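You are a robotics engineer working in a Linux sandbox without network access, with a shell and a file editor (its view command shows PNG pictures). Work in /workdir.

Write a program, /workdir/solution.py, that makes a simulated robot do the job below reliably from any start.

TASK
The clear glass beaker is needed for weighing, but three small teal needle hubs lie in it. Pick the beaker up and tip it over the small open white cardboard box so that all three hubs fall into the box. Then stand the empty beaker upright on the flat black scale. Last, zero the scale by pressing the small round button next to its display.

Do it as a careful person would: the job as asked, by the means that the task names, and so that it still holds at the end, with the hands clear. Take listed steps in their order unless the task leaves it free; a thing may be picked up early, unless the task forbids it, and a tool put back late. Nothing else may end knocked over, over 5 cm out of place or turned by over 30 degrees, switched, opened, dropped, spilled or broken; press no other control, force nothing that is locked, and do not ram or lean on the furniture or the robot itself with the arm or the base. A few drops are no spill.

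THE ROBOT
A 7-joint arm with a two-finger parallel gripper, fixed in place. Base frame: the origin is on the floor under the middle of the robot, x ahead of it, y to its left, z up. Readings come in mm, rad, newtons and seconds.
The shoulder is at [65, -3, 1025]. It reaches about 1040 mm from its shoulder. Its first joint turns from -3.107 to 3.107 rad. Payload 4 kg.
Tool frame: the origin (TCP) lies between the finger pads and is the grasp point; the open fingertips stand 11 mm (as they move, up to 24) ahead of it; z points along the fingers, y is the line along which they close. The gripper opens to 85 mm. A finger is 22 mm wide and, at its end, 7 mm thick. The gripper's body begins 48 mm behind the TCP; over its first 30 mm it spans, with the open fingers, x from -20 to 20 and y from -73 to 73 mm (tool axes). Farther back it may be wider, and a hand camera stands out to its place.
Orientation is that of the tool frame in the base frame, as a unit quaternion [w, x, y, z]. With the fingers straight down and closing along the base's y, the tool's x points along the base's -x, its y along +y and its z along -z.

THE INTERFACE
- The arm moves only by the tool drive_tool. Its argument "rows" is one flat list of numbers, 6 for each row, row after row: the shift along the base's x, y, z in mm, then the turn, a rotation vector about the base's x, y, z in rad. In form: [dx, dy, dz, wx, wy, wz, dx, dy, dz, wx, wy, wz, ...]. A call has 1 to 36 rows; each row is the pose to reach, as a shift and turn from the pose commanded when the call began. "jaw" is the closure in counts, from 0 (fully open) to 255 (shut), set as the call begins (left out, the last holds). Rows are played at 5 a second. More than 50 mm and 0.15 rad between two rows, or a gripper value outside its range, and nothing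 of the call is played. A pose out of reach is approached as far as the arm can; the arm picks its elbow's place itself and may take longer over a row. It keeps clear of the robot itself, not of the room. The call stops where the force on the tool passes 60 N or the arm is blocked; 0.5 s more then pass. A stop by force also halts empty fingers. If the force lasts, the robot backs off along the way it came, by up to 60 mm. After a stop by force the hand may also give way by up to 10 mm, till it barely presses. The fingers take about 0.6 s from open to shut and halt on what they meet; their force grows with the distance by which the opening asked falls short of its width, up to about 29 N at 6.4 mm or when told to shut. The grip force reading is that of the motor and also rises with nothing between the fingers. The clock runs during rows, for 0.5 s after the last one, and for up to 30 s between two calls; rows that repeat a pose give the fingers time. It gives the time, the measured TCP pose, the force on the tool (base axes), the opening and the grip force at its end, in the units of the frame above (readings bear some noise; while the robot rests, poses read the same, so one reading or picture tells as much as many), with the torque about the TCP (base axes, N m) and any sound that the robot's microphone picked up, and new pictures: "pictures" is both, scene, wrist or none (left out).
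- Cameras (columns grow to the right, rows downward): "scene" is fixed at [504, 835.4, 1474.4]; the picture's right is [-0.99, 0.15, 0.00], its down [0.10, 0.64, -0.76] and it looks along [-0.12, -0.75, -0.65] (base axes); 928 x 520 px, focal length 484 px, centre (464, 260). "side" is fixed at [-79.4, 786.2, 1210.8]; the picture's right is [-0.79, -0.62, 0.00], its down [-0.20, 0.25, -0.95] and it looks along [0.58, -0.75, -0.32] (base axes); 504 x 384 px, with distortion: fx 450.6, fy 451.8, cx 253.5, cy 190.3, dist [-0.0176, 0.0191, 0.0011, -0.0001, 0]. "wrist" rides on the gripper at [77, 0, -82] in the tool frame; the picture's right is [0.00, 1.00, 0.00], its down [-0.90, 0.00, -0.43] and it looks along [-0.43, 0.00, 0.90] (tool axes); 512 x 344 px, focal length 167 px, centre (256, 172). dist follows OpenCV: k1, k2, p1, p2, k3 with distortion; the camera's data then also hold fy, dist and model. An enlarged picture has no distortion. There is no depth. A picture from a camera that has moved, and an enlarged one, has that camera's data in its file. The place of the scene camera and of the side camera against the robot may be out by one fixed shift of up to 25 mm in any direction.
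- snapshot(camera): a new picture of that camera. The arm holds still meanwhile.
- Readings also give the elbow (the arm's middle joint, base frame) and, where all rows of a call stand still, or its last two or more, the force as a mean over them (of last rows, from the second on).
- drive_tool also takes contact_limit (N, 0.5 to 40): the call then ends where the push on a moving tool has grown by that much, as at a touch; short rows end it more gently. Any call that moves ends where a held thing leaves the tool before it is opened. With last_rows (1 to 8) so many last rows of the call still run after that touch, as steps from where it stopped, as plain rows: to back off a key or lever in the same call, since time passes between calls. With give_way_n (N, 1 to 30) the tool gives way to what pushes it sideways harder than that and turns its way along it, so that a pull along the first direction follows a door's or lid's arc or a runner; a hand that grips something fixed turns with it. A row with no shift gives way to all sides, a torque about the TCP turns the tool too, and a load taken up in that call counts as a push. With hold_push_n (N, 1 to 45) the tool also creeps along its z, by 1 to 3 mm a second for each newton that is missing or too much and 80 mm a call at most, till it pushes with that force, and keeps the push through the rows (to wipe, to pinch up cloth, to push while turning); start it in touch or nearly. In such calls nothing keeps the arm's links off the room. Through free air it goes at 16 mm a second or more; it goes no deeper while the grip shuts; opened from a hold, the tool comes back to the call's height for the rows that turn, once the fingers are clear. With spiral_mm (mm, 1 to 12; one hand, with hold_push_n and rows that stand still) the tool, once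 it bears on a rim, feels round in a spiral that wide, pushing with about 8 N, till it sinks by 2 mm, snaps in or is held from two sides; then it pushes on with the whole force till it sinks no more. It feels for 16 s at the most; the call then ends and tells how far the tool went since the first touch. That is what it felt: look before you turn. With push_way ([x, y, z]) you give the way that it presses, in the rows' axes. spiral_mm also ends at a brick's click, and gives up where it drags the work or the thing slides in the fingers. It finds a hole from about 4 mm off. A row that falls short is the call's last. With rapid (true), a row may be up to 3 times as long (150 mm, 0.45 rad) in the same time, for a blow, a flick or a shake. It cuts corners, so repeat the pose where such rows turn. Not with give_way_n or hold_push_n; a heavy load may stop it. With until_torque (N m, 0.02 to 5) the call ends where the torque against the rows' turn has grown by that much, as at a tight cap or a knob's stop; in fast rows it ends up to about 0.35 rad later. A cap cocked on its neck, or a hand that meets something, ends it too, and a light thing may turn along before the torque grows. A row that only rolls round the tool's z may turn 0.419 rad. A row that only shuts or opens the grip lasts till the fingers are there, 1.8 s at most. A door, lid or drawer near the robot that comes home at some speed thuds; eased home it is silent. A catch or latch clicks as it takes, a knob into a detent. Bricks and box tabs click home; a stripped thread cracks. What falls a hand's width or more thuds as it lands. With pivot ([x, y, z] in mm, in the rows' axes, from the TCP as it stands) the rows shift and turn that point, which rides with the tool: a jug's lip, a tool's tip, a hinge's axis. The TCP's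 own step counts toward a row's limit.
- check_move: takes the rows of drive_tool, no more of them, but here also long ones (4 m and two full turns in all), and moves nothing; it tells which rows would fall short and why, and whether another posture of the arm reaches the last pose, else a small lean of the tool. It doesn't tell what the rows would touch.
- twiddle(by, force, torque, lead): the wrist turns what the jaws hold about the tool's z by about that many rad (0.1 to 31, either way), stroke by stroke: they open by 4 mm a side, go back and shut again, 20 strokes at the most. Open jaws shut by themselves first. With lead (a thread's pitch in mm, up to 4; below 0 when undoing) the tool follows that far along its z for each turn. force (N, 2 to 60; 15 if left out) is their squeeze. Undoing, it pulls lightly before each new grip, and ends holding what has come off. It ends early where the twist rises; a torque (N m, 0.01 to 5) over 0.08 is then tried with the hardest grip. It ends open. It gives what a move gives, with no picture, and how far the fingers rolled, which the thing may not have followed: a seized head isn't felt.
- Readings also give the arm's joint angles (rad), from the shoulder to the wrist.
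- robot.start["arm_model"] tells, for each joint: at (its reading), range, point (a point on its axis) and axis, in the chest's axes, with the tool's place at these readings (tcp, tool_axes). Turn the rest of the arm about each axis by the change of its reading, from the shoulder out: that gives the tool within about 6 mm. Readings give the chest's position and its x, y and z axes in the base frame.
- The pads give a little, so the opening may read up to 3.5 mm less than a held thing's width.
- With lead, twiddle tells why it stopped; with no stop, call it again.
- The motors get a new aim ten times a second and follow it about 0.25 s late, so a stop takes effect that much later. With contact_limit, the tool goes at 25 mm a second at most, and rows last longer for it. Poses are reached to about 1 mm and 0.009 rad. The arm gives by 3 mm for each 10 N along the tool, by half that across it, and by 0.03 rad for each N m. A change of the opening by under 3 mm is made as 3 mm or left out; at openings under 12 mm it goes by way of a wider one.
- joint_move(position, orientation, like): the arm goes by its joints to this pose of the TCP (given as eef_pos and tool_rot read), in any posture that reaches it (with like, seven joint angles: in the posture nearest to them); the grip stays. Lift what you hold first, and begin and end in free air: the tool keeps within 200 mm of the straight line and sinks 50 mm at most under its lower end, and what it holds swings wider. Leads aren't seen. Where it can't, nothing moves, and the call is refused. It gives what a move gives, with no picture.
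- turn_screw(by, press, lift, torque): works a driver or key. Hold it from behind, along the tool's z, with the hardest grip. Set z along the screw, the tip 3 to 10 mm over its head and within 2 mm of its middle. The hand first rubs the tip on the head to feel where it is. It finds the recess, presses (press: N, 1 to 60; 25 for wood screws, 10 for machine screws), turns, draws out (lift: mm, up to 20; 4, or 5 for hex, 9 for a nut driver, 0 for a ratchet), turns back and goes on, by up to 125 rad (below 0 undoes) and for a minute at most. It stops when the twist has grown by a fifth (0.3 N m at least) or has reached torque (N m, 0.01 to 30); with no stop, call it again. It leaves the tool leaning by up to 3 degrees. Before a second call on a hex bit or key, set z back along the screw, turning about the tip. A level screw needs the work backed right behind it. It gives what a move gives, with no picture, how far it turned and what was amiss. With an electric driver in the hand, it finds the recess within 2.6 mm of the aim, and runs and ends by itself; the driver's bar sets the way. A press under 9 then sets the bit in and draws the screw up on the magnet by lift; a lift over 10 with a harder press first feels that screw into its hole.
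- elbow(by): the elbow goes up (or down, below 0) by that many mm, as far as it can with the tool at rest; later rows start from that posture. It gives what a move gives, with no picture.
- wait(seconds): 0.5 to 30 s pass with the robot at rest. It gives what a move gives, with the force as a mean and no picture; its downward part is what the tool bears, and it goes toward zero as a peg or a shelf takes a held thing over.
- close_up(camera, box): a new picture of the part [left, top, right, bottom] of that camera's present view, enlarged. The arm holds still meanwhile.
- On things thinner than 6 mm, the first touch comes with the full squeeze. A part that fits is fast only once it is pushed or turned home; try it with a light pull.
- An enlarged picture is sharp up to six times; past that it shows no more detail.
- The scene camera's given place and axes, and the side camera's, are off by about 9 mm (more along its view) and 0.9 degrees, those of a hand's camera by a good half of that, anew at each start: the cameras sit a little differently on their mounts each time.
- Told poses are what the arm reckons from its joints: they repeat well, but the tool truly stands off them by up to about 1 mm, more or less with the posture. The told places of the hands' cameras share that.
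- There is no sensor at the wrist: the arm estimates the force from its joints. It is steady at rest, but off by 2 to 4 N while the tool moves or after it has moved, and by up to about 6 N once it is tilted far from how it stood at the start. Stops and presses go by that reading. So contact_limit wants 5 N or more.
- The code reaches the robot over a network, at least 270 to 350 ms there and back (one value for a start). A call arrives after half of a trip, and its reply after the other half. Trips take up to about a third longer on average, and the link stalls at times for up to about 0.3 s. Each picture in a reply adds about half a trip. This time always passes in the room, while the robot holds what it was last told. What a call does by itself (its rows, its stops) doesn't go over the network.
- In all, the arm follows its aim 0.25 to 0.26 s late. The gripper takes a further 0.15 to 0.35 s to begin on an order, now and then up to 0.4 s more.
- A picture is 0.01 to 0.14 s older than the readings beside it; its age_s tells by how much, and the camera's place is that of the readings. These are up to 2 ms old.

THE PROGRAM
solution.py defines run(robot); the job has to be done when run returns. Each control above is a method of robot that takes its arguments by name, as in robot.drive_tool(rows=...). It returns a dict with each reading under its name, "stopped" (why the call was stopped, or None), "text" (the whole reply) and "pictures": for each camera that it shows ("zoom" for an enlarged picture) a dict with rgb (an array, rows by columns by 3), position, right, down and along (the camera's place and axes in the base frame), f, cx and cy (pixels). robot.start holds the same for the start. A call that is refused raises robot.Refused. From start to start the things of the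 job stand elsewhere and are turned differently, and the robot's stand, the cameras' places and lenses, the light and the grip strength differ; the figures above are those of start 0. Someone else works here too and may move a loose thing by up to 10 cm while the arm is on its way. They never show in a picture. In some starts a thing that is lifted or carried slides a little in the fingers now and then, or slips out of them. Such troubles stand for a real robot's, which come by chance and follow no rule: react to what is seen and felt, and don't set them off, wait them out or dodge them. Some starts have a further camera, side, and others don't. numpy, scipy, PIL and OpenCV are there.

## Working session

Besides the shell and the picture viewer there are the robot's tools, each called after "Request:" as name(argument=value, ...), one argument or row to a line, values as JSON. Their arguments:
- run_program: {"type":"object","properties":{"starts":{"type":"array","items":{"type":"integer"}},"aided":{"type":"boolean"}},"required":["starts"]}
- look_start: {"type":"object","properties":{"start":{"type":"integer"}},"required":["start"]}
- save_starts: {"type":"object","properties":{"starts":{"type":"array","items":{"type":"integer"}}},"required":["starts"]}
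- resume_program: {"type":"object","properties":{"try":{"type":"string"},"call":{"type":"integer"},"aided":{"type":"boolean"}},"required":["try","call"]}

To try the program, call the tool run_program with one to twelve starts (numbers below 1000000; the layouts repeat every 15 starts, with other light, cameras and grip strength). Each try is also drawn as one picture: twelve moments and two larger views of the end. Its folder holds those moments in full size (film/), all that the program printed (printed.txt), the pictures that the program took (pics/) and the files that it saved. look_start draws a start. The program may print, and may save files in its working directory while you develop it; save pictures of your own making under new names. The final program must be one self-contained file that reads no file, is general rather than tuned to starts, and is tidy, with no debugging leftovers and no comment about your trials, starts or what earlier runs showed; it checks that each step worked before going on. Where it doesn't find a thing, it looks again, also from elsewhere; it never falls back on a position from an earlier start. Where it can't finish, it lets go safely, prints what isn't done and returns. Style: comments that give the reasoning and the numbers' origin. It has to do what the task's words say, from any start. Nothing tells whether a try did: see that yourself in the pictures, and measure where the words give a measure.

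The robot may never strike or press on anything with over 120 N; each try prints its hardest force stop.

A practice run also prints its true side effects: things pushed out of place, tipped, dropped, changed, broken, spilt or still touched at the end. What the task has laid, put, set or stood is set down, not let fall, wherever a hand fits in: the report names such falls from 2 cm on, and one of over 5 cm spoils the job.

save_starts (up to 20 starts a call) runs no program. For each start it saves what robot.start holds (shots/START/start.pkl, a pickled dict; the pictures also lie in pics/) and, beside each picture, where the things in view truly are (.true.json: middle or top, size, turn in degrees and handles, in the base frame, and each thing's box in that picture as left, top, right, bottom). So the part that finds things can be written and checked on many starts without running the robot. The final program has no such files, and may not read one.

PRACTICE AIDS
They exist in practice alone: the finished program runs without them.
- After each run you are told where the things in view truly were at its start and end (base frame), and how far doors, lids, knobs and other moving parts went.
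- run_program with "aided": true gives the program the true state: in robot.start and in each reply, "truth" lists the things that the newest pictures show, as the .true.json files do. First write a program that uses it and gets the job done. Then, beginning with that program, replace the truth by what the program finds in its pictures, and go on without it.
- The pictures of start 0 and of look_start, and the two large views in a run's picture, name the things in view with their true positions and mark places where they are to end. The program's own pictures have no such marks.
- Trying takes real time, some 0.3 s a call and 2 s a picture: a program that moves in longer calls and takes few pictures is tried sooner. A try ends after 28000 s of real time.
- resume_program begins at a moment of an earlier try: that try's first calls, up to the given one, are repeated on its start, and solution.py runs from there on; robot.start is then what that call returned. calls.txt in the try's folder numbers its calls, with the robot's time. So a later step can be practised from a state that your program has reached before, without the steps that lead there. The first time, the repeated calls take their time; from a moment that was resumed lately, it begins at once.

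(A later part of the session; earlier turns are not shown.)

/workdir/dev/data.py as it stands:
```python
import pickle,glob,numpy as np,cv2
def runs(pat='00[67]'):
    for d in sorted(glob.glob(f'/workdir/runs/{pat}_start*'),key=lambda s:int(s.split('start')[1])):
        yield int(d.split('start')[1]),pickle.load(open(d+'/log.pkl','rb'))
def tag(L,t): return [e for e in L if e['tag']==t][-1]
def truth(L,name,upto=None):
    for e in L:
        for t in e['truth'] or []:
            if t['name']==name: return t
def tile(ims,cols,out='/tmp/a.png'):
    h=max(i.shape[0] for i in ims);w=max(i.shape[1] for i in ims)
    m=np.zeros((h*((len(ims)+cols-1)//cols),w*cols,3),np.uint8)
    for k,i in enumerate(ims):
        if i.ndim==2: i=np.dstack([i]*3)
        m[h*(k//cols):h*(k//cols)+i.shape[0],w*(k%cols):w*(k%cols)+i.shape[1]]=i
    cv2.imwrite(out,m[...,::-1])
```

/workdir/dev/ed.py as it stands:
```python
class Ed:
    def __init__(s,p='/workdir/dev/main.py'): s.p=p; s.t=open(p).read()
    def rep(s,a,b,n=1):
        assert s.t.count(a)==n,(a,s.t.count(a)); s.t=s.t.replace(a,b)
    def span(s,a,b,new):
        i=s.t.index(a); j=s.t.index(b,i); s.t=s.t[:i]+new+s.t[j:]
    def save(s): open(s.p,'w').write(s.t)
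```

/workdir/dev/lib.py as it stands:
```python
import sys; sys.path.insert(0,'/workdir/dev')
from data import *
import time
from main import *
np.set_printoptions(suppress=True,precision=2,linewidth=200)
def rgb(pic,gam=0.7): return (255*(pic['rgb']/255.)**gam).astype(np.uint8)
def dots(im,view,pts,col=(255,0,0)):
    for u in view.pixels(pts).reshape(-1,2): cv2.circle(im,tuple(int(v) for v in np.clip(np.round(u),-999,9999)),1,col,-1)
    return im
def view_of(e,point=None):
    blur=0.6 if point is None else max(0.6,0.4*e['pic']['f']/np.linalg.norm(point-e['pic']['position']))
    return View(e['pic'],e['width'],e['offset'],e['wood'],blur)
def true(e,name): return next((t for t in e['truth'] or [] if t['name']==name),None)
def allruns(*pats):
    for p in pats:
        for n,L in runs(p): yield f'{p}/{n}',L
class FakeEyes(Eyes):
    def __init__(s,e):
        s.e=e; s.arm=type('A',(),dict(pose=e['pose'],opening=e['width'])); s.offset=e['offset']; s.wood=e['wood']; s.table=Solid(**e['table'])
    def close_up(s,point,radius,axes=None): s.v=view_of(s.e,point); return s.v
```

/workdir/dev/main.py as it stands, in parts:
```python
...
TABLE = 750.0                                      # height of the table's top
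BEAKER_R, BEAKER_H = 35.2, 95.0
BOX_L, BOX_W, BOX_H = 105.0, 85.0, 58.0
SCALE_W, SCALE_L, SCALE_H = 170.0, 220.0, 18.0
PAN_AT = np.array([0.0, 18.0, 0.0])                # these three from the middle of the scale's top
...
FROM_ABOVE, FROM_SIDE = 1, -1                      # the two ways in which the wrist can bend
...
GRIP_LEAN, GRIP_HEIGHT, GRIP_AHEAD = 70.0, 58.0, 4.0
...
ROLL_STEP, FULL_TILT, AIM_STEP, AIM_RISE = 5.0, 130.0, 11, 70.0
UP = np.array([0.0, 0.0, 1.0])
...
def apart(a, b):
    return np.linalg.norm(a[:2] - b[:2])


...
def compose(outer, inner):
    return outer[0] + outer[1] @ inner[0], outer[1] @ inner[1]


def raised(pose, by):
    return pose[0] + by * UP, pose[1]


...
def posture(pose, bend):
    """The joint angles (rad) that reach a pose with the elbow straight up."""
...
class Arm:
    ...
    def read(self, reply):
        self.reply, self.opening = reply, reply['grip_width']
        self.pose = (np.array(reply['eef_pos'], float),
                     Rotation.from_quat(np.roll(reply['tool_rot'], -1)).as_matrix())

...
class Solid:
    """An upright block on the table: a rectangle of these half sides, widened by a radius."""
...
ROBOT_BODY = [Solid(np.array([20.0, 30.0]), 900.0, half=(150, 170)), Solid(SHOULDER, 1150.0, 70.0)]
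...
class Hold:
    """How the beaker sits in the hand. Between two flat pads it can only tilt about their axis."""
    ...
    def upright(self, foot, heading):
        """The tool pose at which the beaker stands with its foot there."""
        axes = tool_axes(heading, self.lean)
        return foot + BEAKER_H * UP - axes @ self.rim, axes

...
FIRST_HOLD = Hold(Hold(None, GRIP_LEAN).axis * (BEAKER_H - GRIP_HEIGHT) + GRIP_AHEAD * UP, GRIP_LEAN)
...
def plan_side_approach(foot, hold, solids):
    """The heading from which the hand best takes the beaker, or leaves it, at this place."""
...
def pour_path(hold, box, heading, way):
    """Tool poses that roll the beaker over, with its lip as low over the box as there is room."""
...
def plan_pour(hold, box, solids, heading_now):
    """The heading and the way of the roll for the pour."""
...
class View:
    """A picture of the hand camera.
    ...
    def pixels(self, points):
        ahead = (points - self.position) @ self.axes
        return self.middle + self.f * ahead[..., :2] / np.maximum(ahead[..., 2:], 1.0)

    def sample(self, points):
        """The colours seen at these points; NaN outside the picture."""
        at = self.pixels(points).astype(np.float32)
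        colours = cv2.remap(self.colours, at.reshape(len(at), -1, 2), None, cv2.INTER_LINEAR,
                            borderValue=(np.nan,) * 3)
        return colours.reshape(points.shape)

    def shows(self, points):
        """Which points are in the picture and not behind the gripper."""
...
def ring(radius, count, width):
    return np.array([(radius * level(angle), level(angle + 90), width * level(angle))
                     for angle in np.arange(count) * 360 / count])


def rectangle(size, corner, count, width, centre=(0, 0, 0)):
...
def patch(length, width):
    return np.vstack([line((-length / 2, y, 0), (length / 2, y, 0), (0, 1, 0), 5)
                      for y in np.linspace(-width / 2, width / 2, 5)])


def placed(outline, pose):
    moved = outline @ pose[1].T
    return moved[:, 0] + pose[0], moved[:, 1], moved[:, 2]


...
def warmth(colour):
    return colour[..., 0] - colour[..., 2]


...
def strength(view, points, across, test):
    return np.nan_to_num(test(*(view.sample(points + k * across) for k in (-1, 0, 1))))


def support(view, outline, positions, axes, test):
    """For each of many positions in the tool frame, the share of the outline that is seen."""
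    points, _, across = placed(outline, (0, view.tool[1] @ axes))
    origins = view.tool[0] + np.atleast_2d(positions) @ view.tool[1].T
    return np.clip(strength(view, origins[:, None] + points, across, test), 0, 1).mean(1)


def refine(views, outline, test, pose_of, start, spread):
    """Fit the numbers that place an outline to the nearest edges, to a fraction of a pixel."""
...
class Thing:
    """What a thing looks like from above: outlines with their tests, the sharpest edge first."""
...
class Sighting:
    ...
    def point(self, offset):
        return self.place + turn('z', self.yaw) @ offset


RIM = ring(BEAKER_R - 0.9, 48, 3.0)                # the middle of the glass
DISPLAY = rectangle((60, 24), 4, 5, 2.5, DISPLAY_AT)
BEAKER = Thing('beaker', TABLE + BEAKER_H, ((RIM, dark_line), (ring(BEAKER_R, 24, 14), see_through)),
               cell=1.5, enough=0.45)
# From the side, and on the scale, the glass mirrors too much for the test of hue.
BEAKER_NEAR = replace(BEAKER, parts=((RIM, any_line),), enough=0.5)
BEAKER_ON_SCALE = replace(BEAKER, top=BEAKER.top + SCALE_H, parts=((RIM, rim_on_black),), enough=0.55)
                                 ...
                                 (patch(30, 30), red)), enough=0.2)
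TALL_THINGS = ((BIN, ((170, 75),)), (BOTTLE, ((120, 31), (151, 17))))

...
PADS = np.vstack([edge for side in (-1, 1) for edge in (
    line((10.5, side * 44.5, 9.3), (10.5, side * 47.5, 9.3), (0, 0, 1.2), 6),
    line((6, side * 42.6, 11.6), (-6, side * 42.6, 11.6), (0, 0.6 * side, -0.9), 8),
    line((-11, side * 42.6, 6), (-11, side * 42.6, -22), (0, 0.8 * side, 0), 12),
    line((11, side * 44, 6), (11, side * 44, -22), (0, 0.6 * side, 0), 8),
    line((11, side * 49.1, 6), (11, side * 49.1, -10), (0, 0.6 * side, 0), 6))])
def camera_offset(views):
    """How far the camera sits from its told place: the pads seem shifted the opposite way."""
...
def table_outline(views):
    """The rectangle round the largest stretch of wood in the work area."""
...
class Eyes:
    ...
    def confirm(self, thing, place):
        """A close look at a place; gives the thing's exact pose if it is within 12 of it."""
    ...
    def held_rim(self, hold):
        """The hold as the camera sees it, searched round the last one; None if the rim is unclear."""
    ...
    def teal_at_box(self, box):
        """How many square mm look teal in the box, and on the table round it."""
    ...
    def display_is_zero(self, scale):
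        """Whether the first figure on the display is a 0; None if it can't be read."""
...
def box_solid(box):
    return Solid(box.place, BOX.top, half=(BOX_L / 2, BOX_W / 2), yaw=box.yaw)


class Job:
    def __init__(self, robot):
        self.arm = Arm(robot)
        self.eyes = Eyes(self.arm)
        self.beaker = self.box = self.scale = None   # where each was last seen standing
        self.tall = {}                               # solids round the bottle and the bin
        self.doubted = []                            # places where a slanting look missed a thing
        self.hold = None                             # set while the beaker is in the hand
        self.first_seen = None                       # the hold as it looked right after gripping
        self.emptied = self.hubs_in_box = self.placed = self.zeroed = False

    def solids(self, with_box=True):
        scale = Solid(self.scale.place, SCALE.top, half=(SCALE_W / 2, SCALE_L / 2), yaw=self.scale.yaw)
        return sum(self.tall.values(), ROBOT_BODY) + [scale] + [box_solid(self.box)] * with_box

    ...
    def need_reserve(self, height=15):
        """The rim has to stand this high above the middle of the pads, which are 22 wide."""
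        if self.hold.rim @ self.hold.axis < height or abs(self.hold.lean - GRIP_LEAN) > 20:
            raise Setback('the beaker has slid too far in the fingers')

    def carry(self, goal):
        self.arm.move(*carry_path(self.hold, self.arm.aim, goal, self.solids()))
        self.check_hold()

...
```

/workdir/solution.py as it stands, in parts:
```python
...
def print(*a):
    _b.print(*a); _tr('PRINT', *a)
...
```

```bash
cd /workdir; awk 'length>100{print FNR": "$0}' dev/main.py; python3 -m pyflakes dev/main.py 2>&1 | head; grep -n "\.score" dev/main.py
```

```text
140:     """A side pose towards a point, in the arm's own plane, where the wrist changes its bend easily."""
148:     return np.min([2.0 - abs(j2), 2.53 - j4, j4 - 0.4, 2.9 - abs(j5), 2.04 - abs(j6), abs(j6) - 0.1])
292: FIRST_HOLD = Hold(Hold(None, GRIP_LEAN).axis * (BEAKER_H - GRIP_HEIGHT) + GRIP_AHEAD * UP, GRIP_LEAN)
349:             last_joint = posture(path[0], FROM_SIDE)[6] - way * np.radians(ROLL_STEP * (len(path) - 1))
563:             at = offsets[peak] + 0.25 * np.clip((c - a) / np.maximum(4 * b - 2 * a - 2 * c, 1e-6), -1, 1)
566:             marks.append((view.pixels(points + at[:, None] * across), normal * np.minimum(b, 1)[:, None]))
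569:             gaps = [((view.pixels(placed(outline, pose_of(view, numbers))[0]) - found) * normal).sum(1)
604: BEAKER = Thing('beaker', TABLE + BEAKER_H, ((RIM, dark_line), (ring(BEAKER_R, 24, 14), see_through)),
608: BEAKER_ON_SCALE = replace(BEAKER, top=BEAKER.top + SCALE_H, parts=((RIM, rim_on_black),), enough=0.55)
612:                                    (patch(BOX_L - 16, BOX_W - 16), grey)), range(0, 180, 4), enough=0.7)
615:                                          (patch(SCALE_W - 24, SCALE_L - 24), grey)), range(0, 360, 4), enough=0.5)
618: BOTTLE = Thing('bottle', TABLE + 146, ((ring(16.5, 16, 3.0), step_edge), (patch(20, 20), blue)), enough=0.4)
640:                     maps[key] = shown * np.clip([strength(view, grid, step, test) for view in views], 0, 1)
674:         shift = shifts[sum(support(view, pads, shifts, np.eye(3), step_edge) for view in views).argmax()]
675:     return -refine(views, PADS, step_edge, lambda view, by: compose(view.tool, (by, np.eye(3))), shift, 5)
690:     wood = np.any([view.shows(area) & (np.abs(warmth(view.sample(area))) < 0.2) for view in views], axis=0)
691:     _, labels = cv2.connectedComponents(cv2.morphologyEx(np.uint8(wood), cv2.MORPH_OPEN, np.ones((3, 3))))
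725:         # Smoothing over 0.4 mm takes out the grain and the glints on the glass, and keeps all edges.
764:         """The hold as the camera sees it, searched round the last one; None if the rim is unclear."""
780:         *rim, lean = refine([view], RIM_BAND, lighter, pose_of, max(tries)[1], np.array([5, 2, 5, 8]))
795:         return np.nanmedian(warmth(self.close_up(floor, BEAKER_R + 15, axes).sample(points))) > -0.15
803:         mouth = view.position + (area - view.position) * (view.position[2] - BOX.top) / (view.position[2] - area[..., 2:])
827:         return any(links[0, k, 3] == first and box[3] > 0.6 * boxes[first][3] for k, box in enumerate(boxes))
848:         scale = Solid(self.scale.place, SCALE.top, half=(SCALE_W / 2, SCALE_L / 2), yaw=self.scale.yaw)
856:         return self.beaker.place[2] > BEAKER.top and apart(self.beaker.place, self.scale.point(PAN_AT)) < 35
885:                 self.tall[thing.name] = [Solid(place, TABLE + height, radius) for height, radius in shape]
939:         self.need_reserve(27)                        # while the table is this near, a new grip is cheap
946:         rim_error, lean_error = self.first_seen.rim - FIRST_HOLD.rim, self.first_seen.lean - GRIP_LEAN
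950:             if np.linalg.norm(hold.rim - self.hold.rim) > 2 or abs(hold.lean - self.hold.lean) > 2.5:
964:         self.carry(self.hold.upright(foot + 45 * UP, plan_side_approach(foot, self.hold, self.solids())))
983:         at_home = self.beaker and self.arm.bend == FROM_SIDE and apart(self.arm.aim[0], self.beaker.place) < 25
1007:         aiming = [raised(pose, AIM_RISE) for pose in pour_path(self.hold, box, *plan)[:AIM_STEP + 1]]
python3.13: No module named pyflakes
656:    return [sighting for sighting in sightings if sighting.score > thing.enough / 4]
746:        if not found or found[0].score < thing.enough:
752:        return Sighting(np.array([x, y, thing.top]), yaw, found[0].score)
```

```bash
cd /workdir; cp dev/main.py dev/main_before_tidy.py; cat > /tmp/e.py <<'E'
import sys; sys.path.insert(0,'dev')
from ed import Ed
e=Ed()
e.rep('''    """A side pose towards a point, in the arm's own plane, where the wrist changes its bend easily."""''',
      '''    """A side pose towards a point, in the arm's plane, where the wrist changes its bend easily."""''')
e.rep('''    return np.min([2.0 - abs(j2), 2.53 - j4, j4 - 0.4, 2.9 - abs(j5), 2.04 - abs(j6), abs(j6) - 0.1])''',
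'''    return np.min([2.0 - abs(j2), 2.53 - j4, 2.9 - abs(j5), 2.04 - abs(j6),    # the model's ranges
                   j4 - 0.4, abs(j6) - 0.1])''')
e.rep('''FIRST_HOLD = Hold(Hold(None, GRIP_LEAN).axis * (BEAKER_H - GRIP_HEIGHT) + GRIP_AHEAD * UP, GRIP_LEAN)''',
'''FIRST_HOLD = Hold(Hold(None, GRIP_LEAN).axis * (BEAKER_H - GRIP_HEIGHT) + (0, 0, GRIP_AHEAD),
                  GRIP_LEAN)''')
e.rep('''            last_joint = posture(path[0], FROM_SIDE)[6] - way * np.radians(ROLL_STEP * (len(path) - 1))
''','''            roll = way * ROLL_STEP * (len(path) - 1)
            last_joint = posture(path[0], FROM_SIDE)[6] - np.radians(roll)
''')
e.rep('''            at = offsets[peak] + 0.25 * np.clip((c - a) / np.maximum(4 * b - 2 * a - 2 * c, 1e-6), -1, 1)
''','''            vertex = np.clip((c - a) / np.maximum(4 * b - 2 * a - 2 * c, 1e-6), -1, 1)
            found = view.pixels(points + (offsets[peak] + 0.25 * vertex)[:, None] * across)
''')
e.rep('''            marks.append((view.pixels(points + at[:, None] * across), normal * np.minimum(b, 1)[:, None]))
''','''            marks.append((view, found, normal * np.minimum(b, 1)[:, None]))
''')
e.rep('''            gaps = [((view.pixels(placed(outline, pose_of(view, numbers))[0]) - found) * normal).sum(1)
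                    for view, (found, normal) in zip(views, marks)]
            return np.concatenate(gaps + [0.5 * (numbers - start) / spread])
''','''            gaps = [(view.pixels(placed(outline, pose_of(view, numbers))[0]) - found) * normal
                    for view, found, normal in marks]
            return np.append(np.vstack(gaps).sum(1), 0.5 * (numbers - start) / spread)
''')
e.span('''BEAKER = Thing('beaker',''','''TALL_THINGS =''','''BEAKER = Thing('beaker', TABLE + BEAKER_H,
               ((RIM, dark_line), (ring(BEAKER_R, 24, 14), see_through)), cell=1.5, enough=0.45)
# From the side, and on the scale, the glass mirrors too much for the test of hue.
BEAKER_FROM_SIDE = replace(BEAKER, parts=((RIM, any_line),), enough=0.5)
BEAKER_ON_SCALE = replace(BEAKER, parts=((RIM, rim_on_black),), enough=0.55,
                          top=BEAKER.top + SCALE_H)
# In the hand the rim is a dark band, 2 wide; of its two edges one shows against any background.
RIM_BAND = np.vstack([ring(BEAKER_R - 1.4, 36, -1.0), ring(BEAKER_R + 0.6, 36, 1.0)])
BOX = Thing('box', TABLE + BOX_H,
            ((rectangle((BOX_L - 1, BOX_W - 1), 6, 10, 3.0), card_edge),
             (patch(BOX_L - 16, BOX_W - 16), grey)), yaws=range(0, 180, 4), enough=0.7)
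SCALE = Thing('scale', TABLE + SCALE_H,
              ((DISPLAY, step_edge), (rectangle((SCALE_W, SCALE_L), 25, 8, 4.0), step_edge),
               (patch(SCALE_W - 24, SCALE_L - 24), grey)), yaws=range(0, 360, 4), enough=0.5)
# The two tall things, with the (height, radius) of the solids that are kept clear round them: a
# bottle with a blue cap, and a bin whose white lid has a red slot and a raised flap.
BOTTLE = Thing('bottle', TABLE + 146,
               ((ring(16.5, 16, 3.0), step_edge), (patch(20, 20), blue)), enough=0.4)
BIN = Thing('bin', TABLE + 134,
            ((ring(56, 32, 5.0), step_edge), (ring(47, 32, 1.0), grey), (patch(30, 30), red)),
            enough=0.2)
''')
e.rep('BEAKER_NEAR','BEAKER_FROM_SIDE')
e.rep('''        seen = self.eyes.confirm(BEAKER_ON_SCALE if last[2] > BEAKER.top else BEAKER_FROM_SIDE, last)
''','''        looks = BEAKER_ON_SCALE if last[2] > BEAKER.top else BEAKER_FROM_SIDE
        seen = self.eyes.confirm(looks, last)
''')
e.rep('''                    maps[key] = shown * np.clip([strength(view, grid, step, test) for view in views], 0, 1)
''','''                    strengths = [strength(view, grid, step, test) for view in views]
                    maps[key] = shown * np.clip(strengths, 0, 1)
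''')
e.rep('''        shift = shifts[sum(support(view, pads, shifts, np.eye(3), step_edge) for view in views).argmax()]
    return -refine(views, PADS, step_edge, lambda view, by: compose(view.tool, (by, np.eye(3))), shift, 5)
''','''        scores = sum(support(view, pads, shifts, np.eye(3), step_edge) for view in views)
        shift = shifts[scores.argmax()]

    def pose_of(view, numbers):
        return compose(view.tool, (numbers, np.eye(3)))
    return -refine(views, PADS, step_edge, pose_of, shift, 5)
''')
e.rep('''    wood = np.any([view.shows(area) & (np.abs(warmth(view.sample(area))) < 0.2) for view in views], axis=0)
    _, labels = cv2.connectedComponents(cv2.morphologyEx(np.uint8(wood), cv2.MORPH_OPEN, np.ones((3, 3))))
''','''    wood = [view.shows(area) & (np.abs(warmth(view.sample(area))) < 0.2) for view in views]
    wood = cv2.morphologyEx(np.uint8(np.any(wood, axis=0)), cv2.MORPH_OPEN, np.ones((3, 3)))
    _, labels = cv2.connectedComponents(wood)
''')
e.rep('''        # Smoothing over 0.4 mm takes out the grain and the glints on the glass, and keeps all edges.''',
      '''        # Smoothing over 0.4 mm takes out the grain and the glass's glints, and keeps all edges.''')
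e.rep('''        """The hold as the camera sees it, searched round the last one; None if the rim is unclear."""''',
      '''        """The hold as the camera sees it, searched round the last one; None if it is unclear."""''')
e.rep('''        *rim, lean = refine([view], RIM_BAND, lighter, pose_of, max(tries)[1], np.array([5, 2, 5, 8]))
''','''        *rim, lean = refine([view], RIM_BAND, lighter, pose_of, max(tries)[1], (5, 2, 5, 8))
''')
e.rep('''        return np.nanmedian(warmth(self.close_up(floor, BEAKER_R + 15, axes).sample(points))) > -0.15
''','''        view = self.close_up(floor, BEAKER_R + 15, axes)
        return np.nanmedian(warmth(view.sample(points))) > -0.15
''')
e.rep('''        mouth = view.position + (area - view.position) * (view.position[2] - BOX.top) / (view.position[2] - area[..., 2:])
''','''        rays = area - view.position
        mouth = view.position + rays * (BOX.top - view.position[2]) / rays[..., 2:]
''')
e.rep('''        return any(links[0, k, 3] == first and box[3] > 0.6 * boxes[first][3] for k, box in enumerate(boxes))
''','''        holes = [box for k, box in enumerate(boxes) if links[0, k, 3] == first]
        return any(hole[3] > 0.6 * boxes[first][3] for hole in holes)
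''')
e.rep('''        scale = Solid(self.scale.place, SCALE.top, half=(SCALE_W / 2, SCALE_L / 2), yaw=self.scale.yaw)
        return sum(self.tall.values(), ROBOT_BODY) + [scale] + [box_solid(self.box)] * with_box
''','''        solids = sum(self.tall.values(), ROBOT_BODY + [scale_solid(self.scale)])
        return solids + [box_solid(self.box)] if with_box else solids
''')
e.rep('''

class Job:''','''

def scale_solid(scale):
    return Solid(scale.place, SCALE.top, half=(SCALE_W / 2, SCALE_L / 2), yaw=scale.yaw)


class Job:''')
e.rep('''        return self.beaker.place[2] > BEAKER.top and apart(self.beaker.place, self.scale.point(PAN_AT)) < 35
''','''        rim = self.beaker.place
        return rim[2] > BEAKER.top and apart(rim, self.scale.point(PAN_AT)) < 35
''')
e.rep('''                self.tall[thing.name] = [Solid(place, TABLE + height, radius) for height, radius in shape]
''','''                self.tall[thing.name] = [Solid(place, TABLE + top, radius) for top, radius in shape]
''')
e.rep('''        self.need_reserve(27)                        # while the table is this near, a new grip is cheap
''','''        # While the table is this near, a new grip is cheap: a slide of 10 is reason enough.
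        self.need_reserve(BEAKER_H - GRIP_HEIGHT - 10)
''')
e.rep('''        rim_error, lean_error = self.first_seen.rim - FIRST_HOLD.rim, self.first_seen.lean - GRIP_LEAN
''','''        rim_error = self.first_seen.rim - FIRST_HOLD.rim
        lean_error = self.first_seen.lean - FIRST_HOLD.lean
''')
e.rep('''            if np.linalg.norm(hold.rim - self.hold.rim) > 2 or abs(hold.lean - self.hold.lean) > 2.5:
''','''            shift, tilt = np.linalg.norm(hold.rim - self.hold.rim), abs(hold.lean - self.hold.lean)
            if shift > 2 or tilt > 2.5:              # less is the fit's own scatter
''')
e.rep('''        self.carry(self.hold.upright(foot + 45 * UP, plan_side_approach(foot, self.hold, self.solids())))
''','''        heading = plan_side_approach(foot, self.hold, self.solids())
        self.carry(self.hold.upright(foot + 45 * UP, heading))
''')
e.rep('''        at_home = self.beaker and self.arm.bend == FROM_SIDE and apart(self.arm.aim[0], self.beaker.place) < 25
''','''        at_home = (self.beaker and self.arm.bend == FROM_SIDE
                   and apart(self.arm.aim[0], self.beaker.place) < 25)
''')
e.rep('''        aiming = [raised(pose, AIM_RISE) for pose in pour_path(self.hold, box, *plan)[:AIM_STEP + 1]]
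''','''        path = pour_path(self.hold, box, *plan)
        aiming = [raised(pose, AIM_RISE) for pose in path[:AIM_STEP + 1]]
''')
e.save()
E
python3 /tmp/e.py; awk 'length>100{print FNR": "$0}' dev/main.py
cat > /tmp/t4.py <<'E'
# the tidied code has to give the same numbers as before
exec(open('dev/lib.py').read())
import main as A, main_before_tidy as B
for n,L in list(runs('013'))[:2]:
    res=[]
    for M in (A,B):
        class FE(M.Eyes):
            def __init__(s,e):
                s.e=e; s.arm=type('A',(),dict(pose=e['pose'],opening=e['width'])); s.offset=e['offset']; s.wood=e['wood']; s.table=M.Solid(**e['table'])
            def close_up(s,point,radius,axes=None): return view_of(s.e,point)
        r=list(M.camera_offset([View(L[k]['pic'],L[k]['width'],np.zeros(3),np.zeros(3)) for k in (1,3,5)]))
        r+=list(M.table_outline([View(L[k]['pic'],L[k]['width'],L[7]['offset'],L[7]['wood']) for k in (0,2,4)]).half)
        e=[e for e in L if e['tag'].endswith('held_rim')][-1]; h=FE(e).held_rim(M.Hold(**e['hold'])); r+=[*h.rim,h.lean]
        k=[k for k,e in enumerate(L) if 'teal_at_box' in e['tag']][-1]; b=FE(L[k-1]).confirm(M.BOX,np.array(true(L[k],'needle box')['centre'])); r+=[*b.place,b.yaw,*FE(L[k]).teal_at_box(b)]
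        s=FE(L[-2]).confirm(M.SCALE,np.array(true(L[-2],'kitchen scale')['centre'])); r+=[*s.place,s.yaw,FE(L[-1]).display_is_zero(s)]
        r+=list(M.plan_pour(M.FIRST_HOLD,M.box_solid(b),M.ROBOT_BODY,0))
        res.append(np.array(r,float))
    print(n,res[0],np.abs(res[0]-res[1]).max())
E
python3 /tmp/t4.py; cp dev/main.py solution.py; grep -n -i "trial\|start [0-9]\|earlier\|debug\|truth\|open(" solution.py; wc -l solution.py
```

```text
5 [ -1.96  -1.73  -1.12 365.   325.    33.48   0.26  -4.97  68.16 725.33  39.95 808.    40.52 285.     0.   517.23 407.2  768.    -0.22   1.     3.44  -1.  ] 0.0
6 [  4.24  -1.08   6.7  335.   345.    33.41  -0.68  -4.95  68.27 831.38 -11.06 808.   150.81 252.     0.   463.56 461.13 768.     0.11   1.    -0.82  -1.  ] 0.0
1150 solution.py
```

Request:
run_program(
  starts=[105,106,107,108,109,110,111,112],
)

```text
start 105: the program ran to its end; ended at 311 s after 120 calls; force stops 0; side effects: none; picture: runs/014_start105/film.png
truly, at the start (base frame, mm): lab beaker middle [414.0, -79.0, 797.0], turned -170.0 degrees; needle box middle [636.0, -83.0, 779.0], turned -76.0 degrees; kitchen scale pan top [465.0, 428.0, 768.0], turned 0.0 degrees; kitchen scale tare button middle [520.0, 324.0, 769.0], slid to -0.0 (shut 0.0, open 2.0); alcohol bottle cap middle [550.0, 250.0, 893.0], turned 10.0 degrees; alcohol bottle middle [550.0, 250.0, 824.0], turned 10.0 degrees; sharps bin flap middle [686.0, 328.0, 898.0], turned to 150.0 degrees (shut 0.0, open 150.0)
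truly, at the end (base frame, mm): lab beaker middle [464.0, 433.0, 815.0], turned -81.0 degrees; needle box middle [636.0, -83.0, 779.0], turned -76.0 degrees; kitchen scale pan top [465.0, 428.0, 768.0], turned 0.0 degrees; kitchen scale tare button middle [520.0, 324.0, 769.0], slid to -0.0 (shut 0.0, open 2.0); alcohol bottle cap middle [550.0, 250.0, 893.0], turned 10.0 degrees; alcohol bottle middle [550.0, 250.0, 824.0], turned 10.0 degrees; kitchen scale middle [465.0, 410.0, 759.0], turned 0.0 degrees; sharps bin flap middle [686.0, 328.0, 898.0], turned to 150.0 degrees (shut 0.0, open 150.0); sharps bin middle [700.0, 290.0, 817.0], turned 20.0 degrees
truly, parts that move: kitchen scale tare button slides from 0 (shut) to 2 (open) mm: -0 at the start, -0 to 0.5 on the way, -0 at the end; sharps bin flap turns from 0 (shut) to 150 (open) degrees: 150 at the start, 150 to 150 on the way, 150 at the end
Setback: the box is not seen where it stood.
Done: empty the beaker
Done: get all three hubs into the box
Done: stand the beaker on the scale
Done: zero the scale

start 106: the program ran to its end; ended at 180 s after 73 calls; force stops 0; side effects: none; picture: runs/014_start106/film.png
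truly, at the start (base frame, mm): lab beaker middle [412.0, 48.0, 797.0], turned -7.0 degrees; needle box middle [622.0, -101.0, 779.0], turned 100.0 degrees; kitchen scale pan top [465.0, 428.0, 768.0], turned 0.0 degrees; kitchen scale tare button middle [520.0, 324.0, 769.0], slid to -0.0 (shut 0.0, open 2.0); alcohol bottle cap middle [550.0, 250.0, 893.0], turned 10.0 degrees; alcohol bottle middle [550.0, 250.0, 824.0], turned 10.0 degrees; sharps bin flap middle [686.0, 328.0, 898.0], turned to 150.0 degrees (shut 0.0, open 150.0); kitchen scale middle [465.0, 410.0, 759.0], turned 0.0 degrees
truly, at the end (base frame, mm): lab beaker middle [469.0, 429.0, 815.0], turned 62.0 degrees; needle box middle [622.0, -101.0, 779.0], turned 100.0 degrees; kitchen scale pan top [465.0, 428.0, 768.0], turned 0.0 degrees; kitchen scale tare button middle [520.0, 324.0, 769.0], slid to -0.0 (shut 0.0, open 2.0); alcohol bottle cap middle [550.0, 250.0, 893.0], turned 10.0 degrees; alcohol bottle middle [550.0, 250.0, 824.0], turned 10.0 degrees; kitchen scale middle [465.0, 410.0, 759.0], turned 0.0 degrees; sharps bin flap middle [686.0, 328.0, 898.0], turned to 150.0 degrees (shut 0.0, open 150.0); sharps bin middle [700.0, 290.0, 817.0], turned 20.0 degrees
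truly, parts that move: kitchen scale tare button slides from 0 (shut) to 2 (open) mm: -0 at the start, -0 to 1.4 on the way, -0 at the end; sharps bin flap turns from 0 (shut) to 150 (open) degrees: 150 at the start, 150 to 150 on the way, 150 at the end
Done: empty the beaker
Done: get all three hubs into the box
Done: stand the beaker on the scale
Done: zero the scale

start 107: the program ran to its end; ended at 185 s after 73 calls; force stops 0; side effects: none; picture: runs/014_start107/film.png
truly, at the start (base frame, mm): lab beaker middle [534.0, -81.0, 797.0], turned -120.0 degrees; needle box middle [789.0, -5.0, 779.0], turned -85.0 degrees; kitchen scale pan top [515.0, 428.0, 768.0], turned 0.0 degrees; kitchen scale tare button middle [570.0, 324.0, 769.0], slid to -0.0 (shut 0.0, open 2.0); alcohol bottle cap middle [600.0, 250.0, 893.0], turned 10.0 degrees
truly, at the end (base frame, mm): lab beaker middle [517.0, 429.0, 815.0], turned -47.0 degrees; needle box middle [789.0, -5.0, 779.0], turned -85.0 degrees; kitchen scale pan top [515.0, 428.0, 768.0], turned 0.0 degrees; kitchen scale tare button middle [570.0, 324.0, 769.0], slid to -0.0 (shut 0.0, open 2.0); alcohol bottle cap middle [600.0, 250.0, 893.0], turned 10.0 degrees; alcohol bottle middle [600.0, 250.0, 824.0], turned 10.0 degrees; kitchen scale middle [515.0, 410.0, 759.0], turned 0.0 degrees; sharps bin flap middle [736.0, 328.0, 898.0], turned to 150.0 degrees (shut 0.0, open 150.0); sharps bin middle [750.0, 290.0, 817.0], turned 20.0 degrees
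truly, parts that move: kitchen scale tare button slides from 0 (shut) to 2 (open) mm: -0 at the start, -0 to 0.7 on the way, -0 at the end; sharps bin flap turns from 0 (shut) to 150 (open) degrees: 150 at the start, 150 to 150 on the way, 150 at the end
Done: empty the beaker
Done: get all three hubs into the box
Done: stand the beaker on the scale
Done: zero the scale

start 108: the program ran to its end; ended at 179 s after 73 calls; force stops 0; side effects: none; picture: runs/014_start108/film.png
truly, at the start (base frame, mm): lab beaker middle [577.0, -69.0, 797.0], turned -69.0 degrees; needle box middle [547.0, 64.0, 779.0], turned -120.0 degrees; kitchen scale pan top [465.0, 428.0, 768.0], turned 0.0 degrees; kitchen scale tare button middle [520.0, 324.0, 769.0], slid to -0.0 (shut 0.0, open 2.0); alcohol bottle cap middle [550.0, 250.0, 893.0], turned 10.0 degrees; alcohol bottle middle [550.0, 250.0, 824.0], turned 10.0 degrees; sharps bin flap middle [686.0, 328.0, 898.0], turned to 150.0 degrees (shut 0.0, open 150.0); kitchen scale middle [465.0, 410.0, 759.0], turned 0.0 degrees
truly, at the end (base frame, mm): lab beaker middle [467.0, 432.0, 815.0], turned -99.0 degrees; needle box middle [547.0, 64.0, 779.0], turned -120.0 degrees; kitchen scale pan top [465.0, 428.0, 768.0], turned 0.0 degrees; kitchen scale tare button middle [520.0, 324.0, 769.0], slid to -0.0 (shut 0.0, open 2.0); alcohol bottle cap middle [550.0, 250.0, 893.0], turned 10.0 degrees; alcohol bottle middle [550.0, 250.0, 824.0], turned 10.0 degrees; kitchen scale middle [465.0, 410.0, 759.0], turned 0.0 degrees; sharps bin flap middle [686.0, 328.0, 898.0], turned to 150.0 degrees (shut 0.0, open 150.0); sharps bin middle [700.0, 290.0, 817.0], turned 20.0 degrees
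truly, parts that move: kitchen scale tare button slides from 0 (shut) to 2 (open) mm: -0 at the start, -0 to 1 on the way, -0 at the end; sharps bin flap turns from 0 (shut) to 150 (open) degrees: 150 at the start, 150 to 150 on the way, 150 at the end
Done: empty the beaker
Done: get all three hubs into the box
Done: stand the beaker on the scale
Done: zero the scale

start 109: the program ran to its end; ended at 183 s after 73 calls; force stops 0; side effects: none; picture: runs/014_start109/film.png
truly, at the start (base frame, mm): lab beaker middle [413.0, 3.0, 797.0], turned 76.0 degrees; needle box middle [733.0, -52.0, 779.0], turned -86.0 degrees; kitchen scale pan top [415.0, 428.0, 768.0], turned 0.0 degrees; kitchen scale tare button middle [470.0, 324.0, 769.0], slid to -0.0 (shut 0.0, open 2.0); alcohol bottle cap middle [500.0, 250.0, 893.0], turned 10.0 degrees
truly, at the end (base frame, mm): lab beaker middle [416.0, 430.0, 815.0], turned 150.0 degrees; needle box middle [733.0, -52.0, 779.0], turned -86.0 degrees; kitchen scale pan top [415.0, 428.0, 768.0], turned 0.0 degrees; kitchen scale tare button middle [470.0, 324.0, 769.0], slid to -0.0 (shut 0.0, open 2.0); alcohol bottle cap middle [500.0, 250.0, 893.0], turned 10.0 degrees; alcohol bottle middle [500.0, 250.0, 824.0], turned 10.0 degrees; kitchen scale middle [415.0, 410.0, 759.0], turned 0.0 degrees; sharps bin flap middle [636.0, 328.0, 898.0], turned to 150.0 degrees (shut 0.0, open 150.0); sharps bin middle [650.0, 290.0, 817.0], turned 20.0 degrees
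truly, parts that move: kitchen scale tare button slides from 0 (shut) to 2 (open) mm: -0 at the start, -0 to 1.5 on the way, -0 at the end; sharps bin flap turns from 0 (shut) to 150 (open) degrees: 150 at the start, 150 to 150 on the way, 150 at the end
Done: empty the beaker
Done: get all three hubs into the box
Done: stand the beaker on the scale
Done: zero the scale

start 110: the program ran to its end; ended at 183 s after 73 calls; force stops 0; side effects: none; picture: runs/014_start110/film.png
truly, at the start (base frame, mm): lab beaker middle [600.0, 65.0, 797.0], turned 86.0 degrees; needle box middle [723.0, 42.0, 779.0], turned 41.0 degrees; kitchen scale pan top [515.0, 428.0, 768.0], turned 0.0 degrees; kitchen scale tare button middle [570.0, 324.0, 769.0], slid to -0.0 (shut 0.0, open 2.0)
truly, at the end (base frame, mm): lab beaker middle [520.0, 431.0, 815.0], turned 133.0 degrees; needle box middle [723.0, 42.0, 779.0], turned 41.0 degrees; kitchen scale pan top [515.0, 428.0, 768.0], turned 0.0 degrees; kitchen scale tare button middle [570.0, 324.0, 769.0], slid to -0.0 (shut 0.0, open 2.0); alcohol bottle cap middle [600.0, 250.0, 893.0], turned 10.0 degrees; alcohol bottle middle [600.0, 250.0, 824.0], turned 10.0 degrees; kitchen scale middle [515.0, 410.0, 759.0], turned 0.0 degrees; sharps bin flap middle [736.0, 328.0, 898.0], turned to 150.0 degrees (shut 0.0, open 150.0); sharps bin middle [750.0, 290.0, 817.0], turned 20.0 degrees
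truly, parts that move: kitchen scale tare button slides from 0 (shut) to 2 (open) mm: -0 at the start, -0 to 0.8 on the way, -0 at the end; sharps bin flap turns from 0 (shut) to 150 (open) degrees: 150 at the start, 150 to 150 on the way, 150 at the end
Done: empty the beaker
Done: get all three hubs into the box
Done: stand the beaker on the scale
Done: zero the scale

start 111: the program ran to its end; ended at 193 s after 73 calls; force stops 0; side effects: none; picture: runs/014_start111/film.png
truly, at the start (base frame, mm): lab beaker middle [498.0, -2.0, 797.0], turned 29.0 degrees; needle box middle [831.0, -11.0, 779.0], turned 151.0 degrees; kitchen scale pan top [465.0, 478.0, 768.0], turned 0.0 degrees; kitchen scale tare button middle [520.0, 374.0, 769.0], slid to -0.0 (shut 0.0, open 2.0); alcohol bottle cap middle [550.0, 300.0, 893.0], turned 10.0 degrees
truly, at the end (base frame, mm): lab beaker middle [465.0, 476.0, 815.0], turned 103.0 degrees; needle box middle [831.0, -11.0, 779.0], turned 151.0 degrees; kitchen scale pan top [465.0, 478.0, 768.0], turned 0.0 degrees; kitchen scale tare button middle [520.0, 374.0, 769.0], slid to -0.0 (shut 0.0, open 2.0); alcohol bottle cap middle [550.0, 300.0, 893.0], turned 10.0 degrees; alcohol bottle middle [550.0, 300.0, 824.0], turned 10.0 degrees; kitchen scale middle [465.0, 460.0, 759.0], turned 0.0 degrees; sharps bin flap middle [686.0, 378.0, 898.0], turned to 150.0 degrees (shut 0.0, open 150.0); sharps bin middle [700.0, 340.0, 817.0], turned 20.0 degrees
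truly, parts that move: kitchen scale tare button slides from 0 (shut) to 2 (open) mm: -0 at the start, -0 to 1.3 on the way, -0 at the end; sharps bin flap turns from 0 (shut) to 150 (open) degrees: 150 at the start, 150 to 150 on the way, 150 at the end
Done: empty the beaker
Done: get all three hubs into the box
Done: stand the beaker on the scale
Done: zero the scale

start 112: the program ran to its end; ended at 178 s after 73 calls; force stops 0; side effects: none; picture: runs/014_start112/film.png
truly, at the start (base frame, mm): lab beaker middle [485.0, -144.0, 797.0], turned 151.0 degrees; needle box middle [665.0, -63.0, 779.0], turned 162.0 degrees; kitchen scale pan top [465.0, 378.0, 768.0], turned 0.0 degrees; kitchen scale tare button middle [520.0, 274.0, 769.0], slid to -0.0 (shut 0.0, open 2.0); alcohol bottle cap middle [550.0, 200.0, 893.0], turned 10.0 degrees; alcohol bottle middle [550.0, 200.0, 824.0], turned 10.0 degrees; sharps bin flap middle [686.0, 278.0, 898.0], turned to 150.0 degrees (shut 0.0, open 150.0)
truly, at the end (base frame, mm): lab beaker middle [467.0, 380.0, 815.0], turned -130.0 degrees; needle box middle [665.0, -63.0, 779.0], turned 163.0 degrees; kitchen scale pan top [465.0, 378.0, 768.0], turned 0.0 degrees; kitchen scale tare button middle [520.0, 274.0, 769.0], slid to -0.0 (shut 0.0, open 2.0); alcohol bottle cap middle [550.0, 200.0, 893.0], turned 10.0 degrees; alcohol bottle middle [550.0, 200.0, 824.0], turned 10.0 degrees; kitchen scale middle [465.0, 360.0, 759.0], turned 0.0 degrees; sharps bin flap middle [686.0, 278.0, 898.0], turned to 150.0 degrees (shut 0.0, open 150.0); sharps bin middle [700.0, 240.0, 817.0], turned 20.0 degrees
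truly, parts that move: kitchen scale tare button slides from 0 (shut) to 2 (open) mm: -0 at the start, -0 to 1.4 on the way, -0 at the end; sharps bin flap turns from 0 (shut) to 150 (open) degrees: 150 at the start, 150 to 150 on the way, 150 at the end
Done: empty the beaker
Done: get all three hubs into the box
Done: stand the beaker on the scale
Done: zero the scale
```

```bash
cd /workdir; ls runs/014_start105/pics | head -8; ls runs/014_start105/pics | wc -l; sed -n 34,62p runs/014_start105/calls.txt | cut -c1-200; cat > dev/ends.py <<'E'
# last box close-up and last display close-up of each try
import sys,glob,cv2,numpy as np,re
ims=[]
for d in sorted(glob.glob(f'/workdir/runs/{sys.argv[1]}_start*'),key=lambda d:int(re.findall(r'\d+$',d)[0])):
    p=sorted(f for f in glob.glob(d+'/pics/*zoom*.png'))
    box=cv2.imread(p[-5]); h,w=box.shape[:2]; box=box[h//5:4*h//5,w//4:3*w//4]
    row=np.hstack([cv2.resize(box,(300,240)),cv2.resize(cv2.imread(p[-2]),(357,240)),cv2.resize(cv2.imread(p[-1]),(180,240))])
    cv2.putText(row,d.split('start')[-1],(4,20),0,0.7,(0,0,255),2); ims.append(row)
if len(ims)%2: ims.append(ims[0]*0)
cv2.imwrite('/tmp/ends.png',np.vstack([np.hstack(ims[k:k+2]) for k in range(0,len(ims),2)]))
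E
python3 dev/ends.py 014
```

```text
000_scene.json
000_scene.png
000_side.json
000_side.png
000_wrist.json
000_wrist.png
004_zoom.json
004_zoom.png
112
34 101.6 s close_up
35 105.2 s drive_tool
36 105.6 s close_up
37 106.3 s close_up
38 107.6 s drive_tool
39 110.1 s drive_tool
40 114.1 s drive_tool
41 114.5 s close_up
42 115.9 s drive_tool
43 120.8 s drive_tool
44 123.2 s drive_tool
45 125.3 s drive_tool
46 127.6 s drive_tool
47 129.6 s drive_tool
48 134.3 s drive_tool
49 140.2 s joint_move
50 140.6 s close_up
51 141.2 s close_up
52 145.9 s joint_move
53 146.3 s close_up
54 146.9 s close_up
55 155.6 s joint_move
56 156.0 s close_up
57 156.5 s close_up
58 165.5 s joint_move
59 165.9 s close_up
60 169.8 s joint_move
61 170.1 s close_up
62 178.5 s joint_move
```

View /tmp/ends.png

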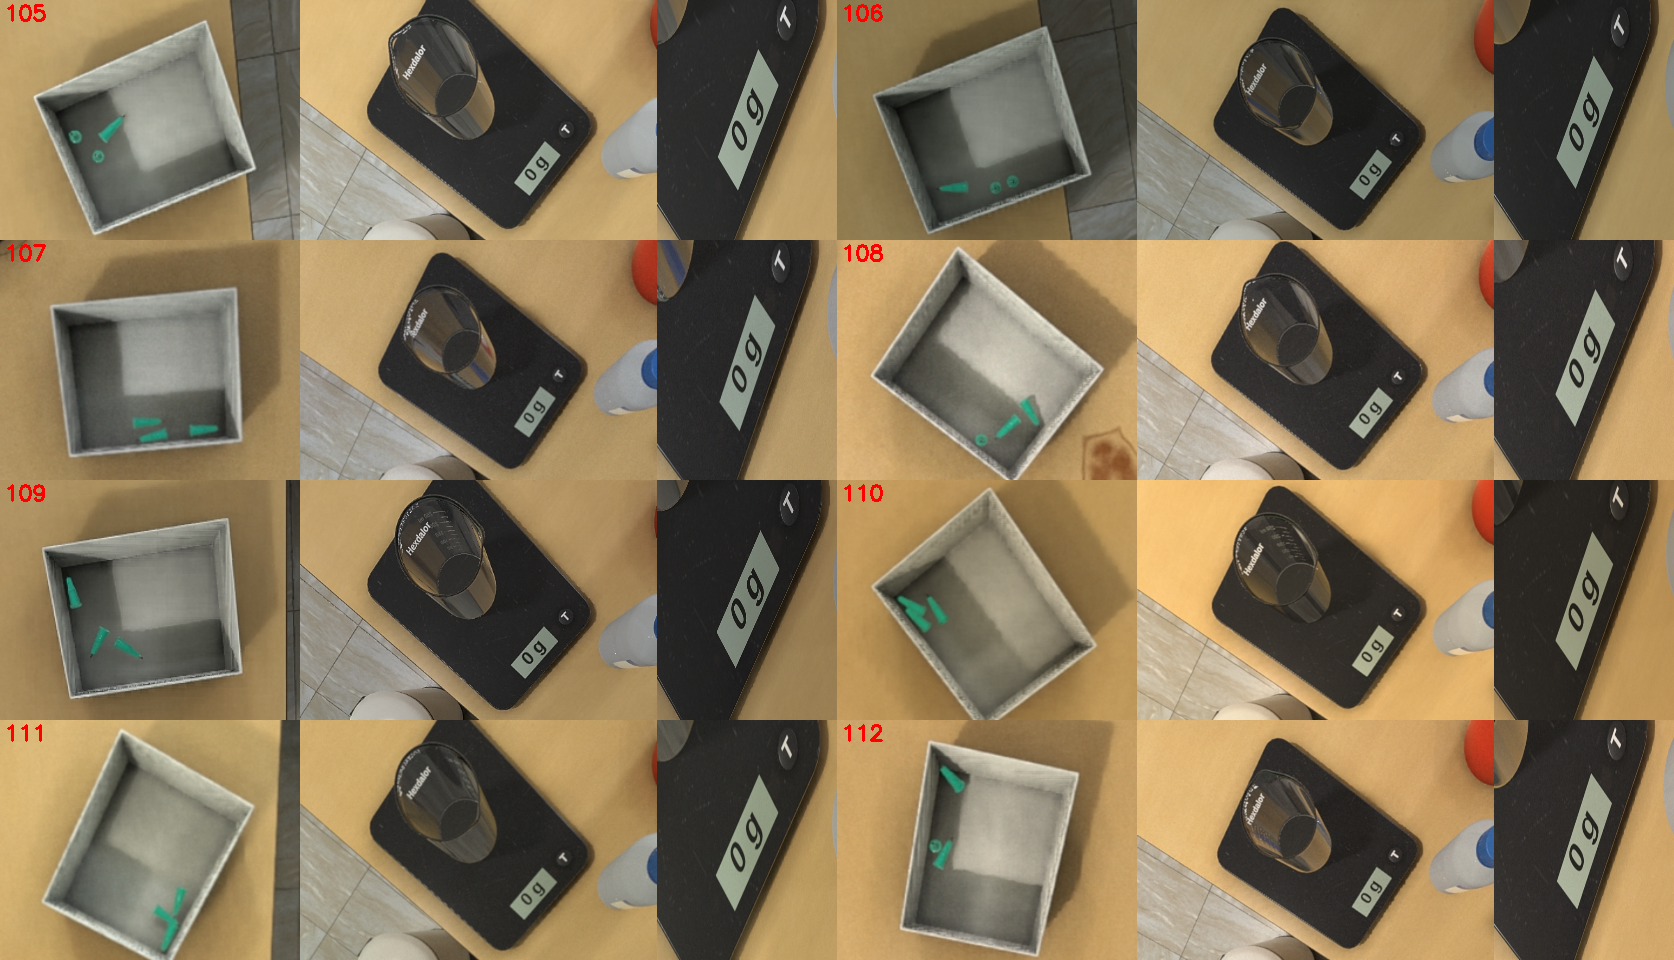

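```bash
cd /workdir; ls runs/014_start105/pics | grep png | tr '\n' ' '; python3 - <<'E'
import glob,cv2,numpy as np
p=sorted(glob.glob('/workdir/runs/014_start105/pics/*zoom*.png'))
sel=[f for f in p if 30<=int(f.split('/')[-1][:3])<=42]+[f for f in p if 82<=int(f.split('/')[-1][:3])<=96]
ims=[]
for f in sel:
    im=cv2.resize(cv2.imread(f),(400,269)); cv2.putText(im,f.split('/')[-1][:3],(4,20),0,0.7,(0,0,255),2); ims.append(im)
while len(ims)%4: ims.append(ims[0]*0)
cv2.imwrite('/tmp/a.png',np.vstack([np.hstack(ims[k:k+4]) for k in range(0,len(ims),4)]))
E
```

```text
000_scene.png 000_side.png 000_wrist.png 004_zoom.png 005_zoom.png 007_zoom.png 008_zoom.png 012_zoom.png 013_zoom.png 016_zoom.png 018_zoom.png 021_zoom.png 024_zoom.png 027_zoom.png 033_zoom.png 035_zoom.png 038_zoom.png 040_zoom.png 043_zoom.png 046_zoom.png 048_zoom.png 049_zoom.png 055_zoom.png 067_zoom.png 068_zoom.png 070_zoom.png 071_zoom.png 074_zoom.png 075_zoom.png 078_zoom.png 080_zoom.png 083_zoom.png 085_zoom.png 088_zoom.png 093_zoom.png 095_zoom.png 097_zoom.png 099_zoom.png 102_zoom.png 104_zoom.png 107_zoom.png 108_zoom.png 109_zoom.png 111_zoom.png 118_zoom.png 119_zoom.png 122_zoom.png 124_zoom.png 126_zoom.png 131_zoom.png 136_zoom.png 137_zoom.png 140_zoom.png 141_zoom.png 148_zoom.png 149_zoom.png 
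```

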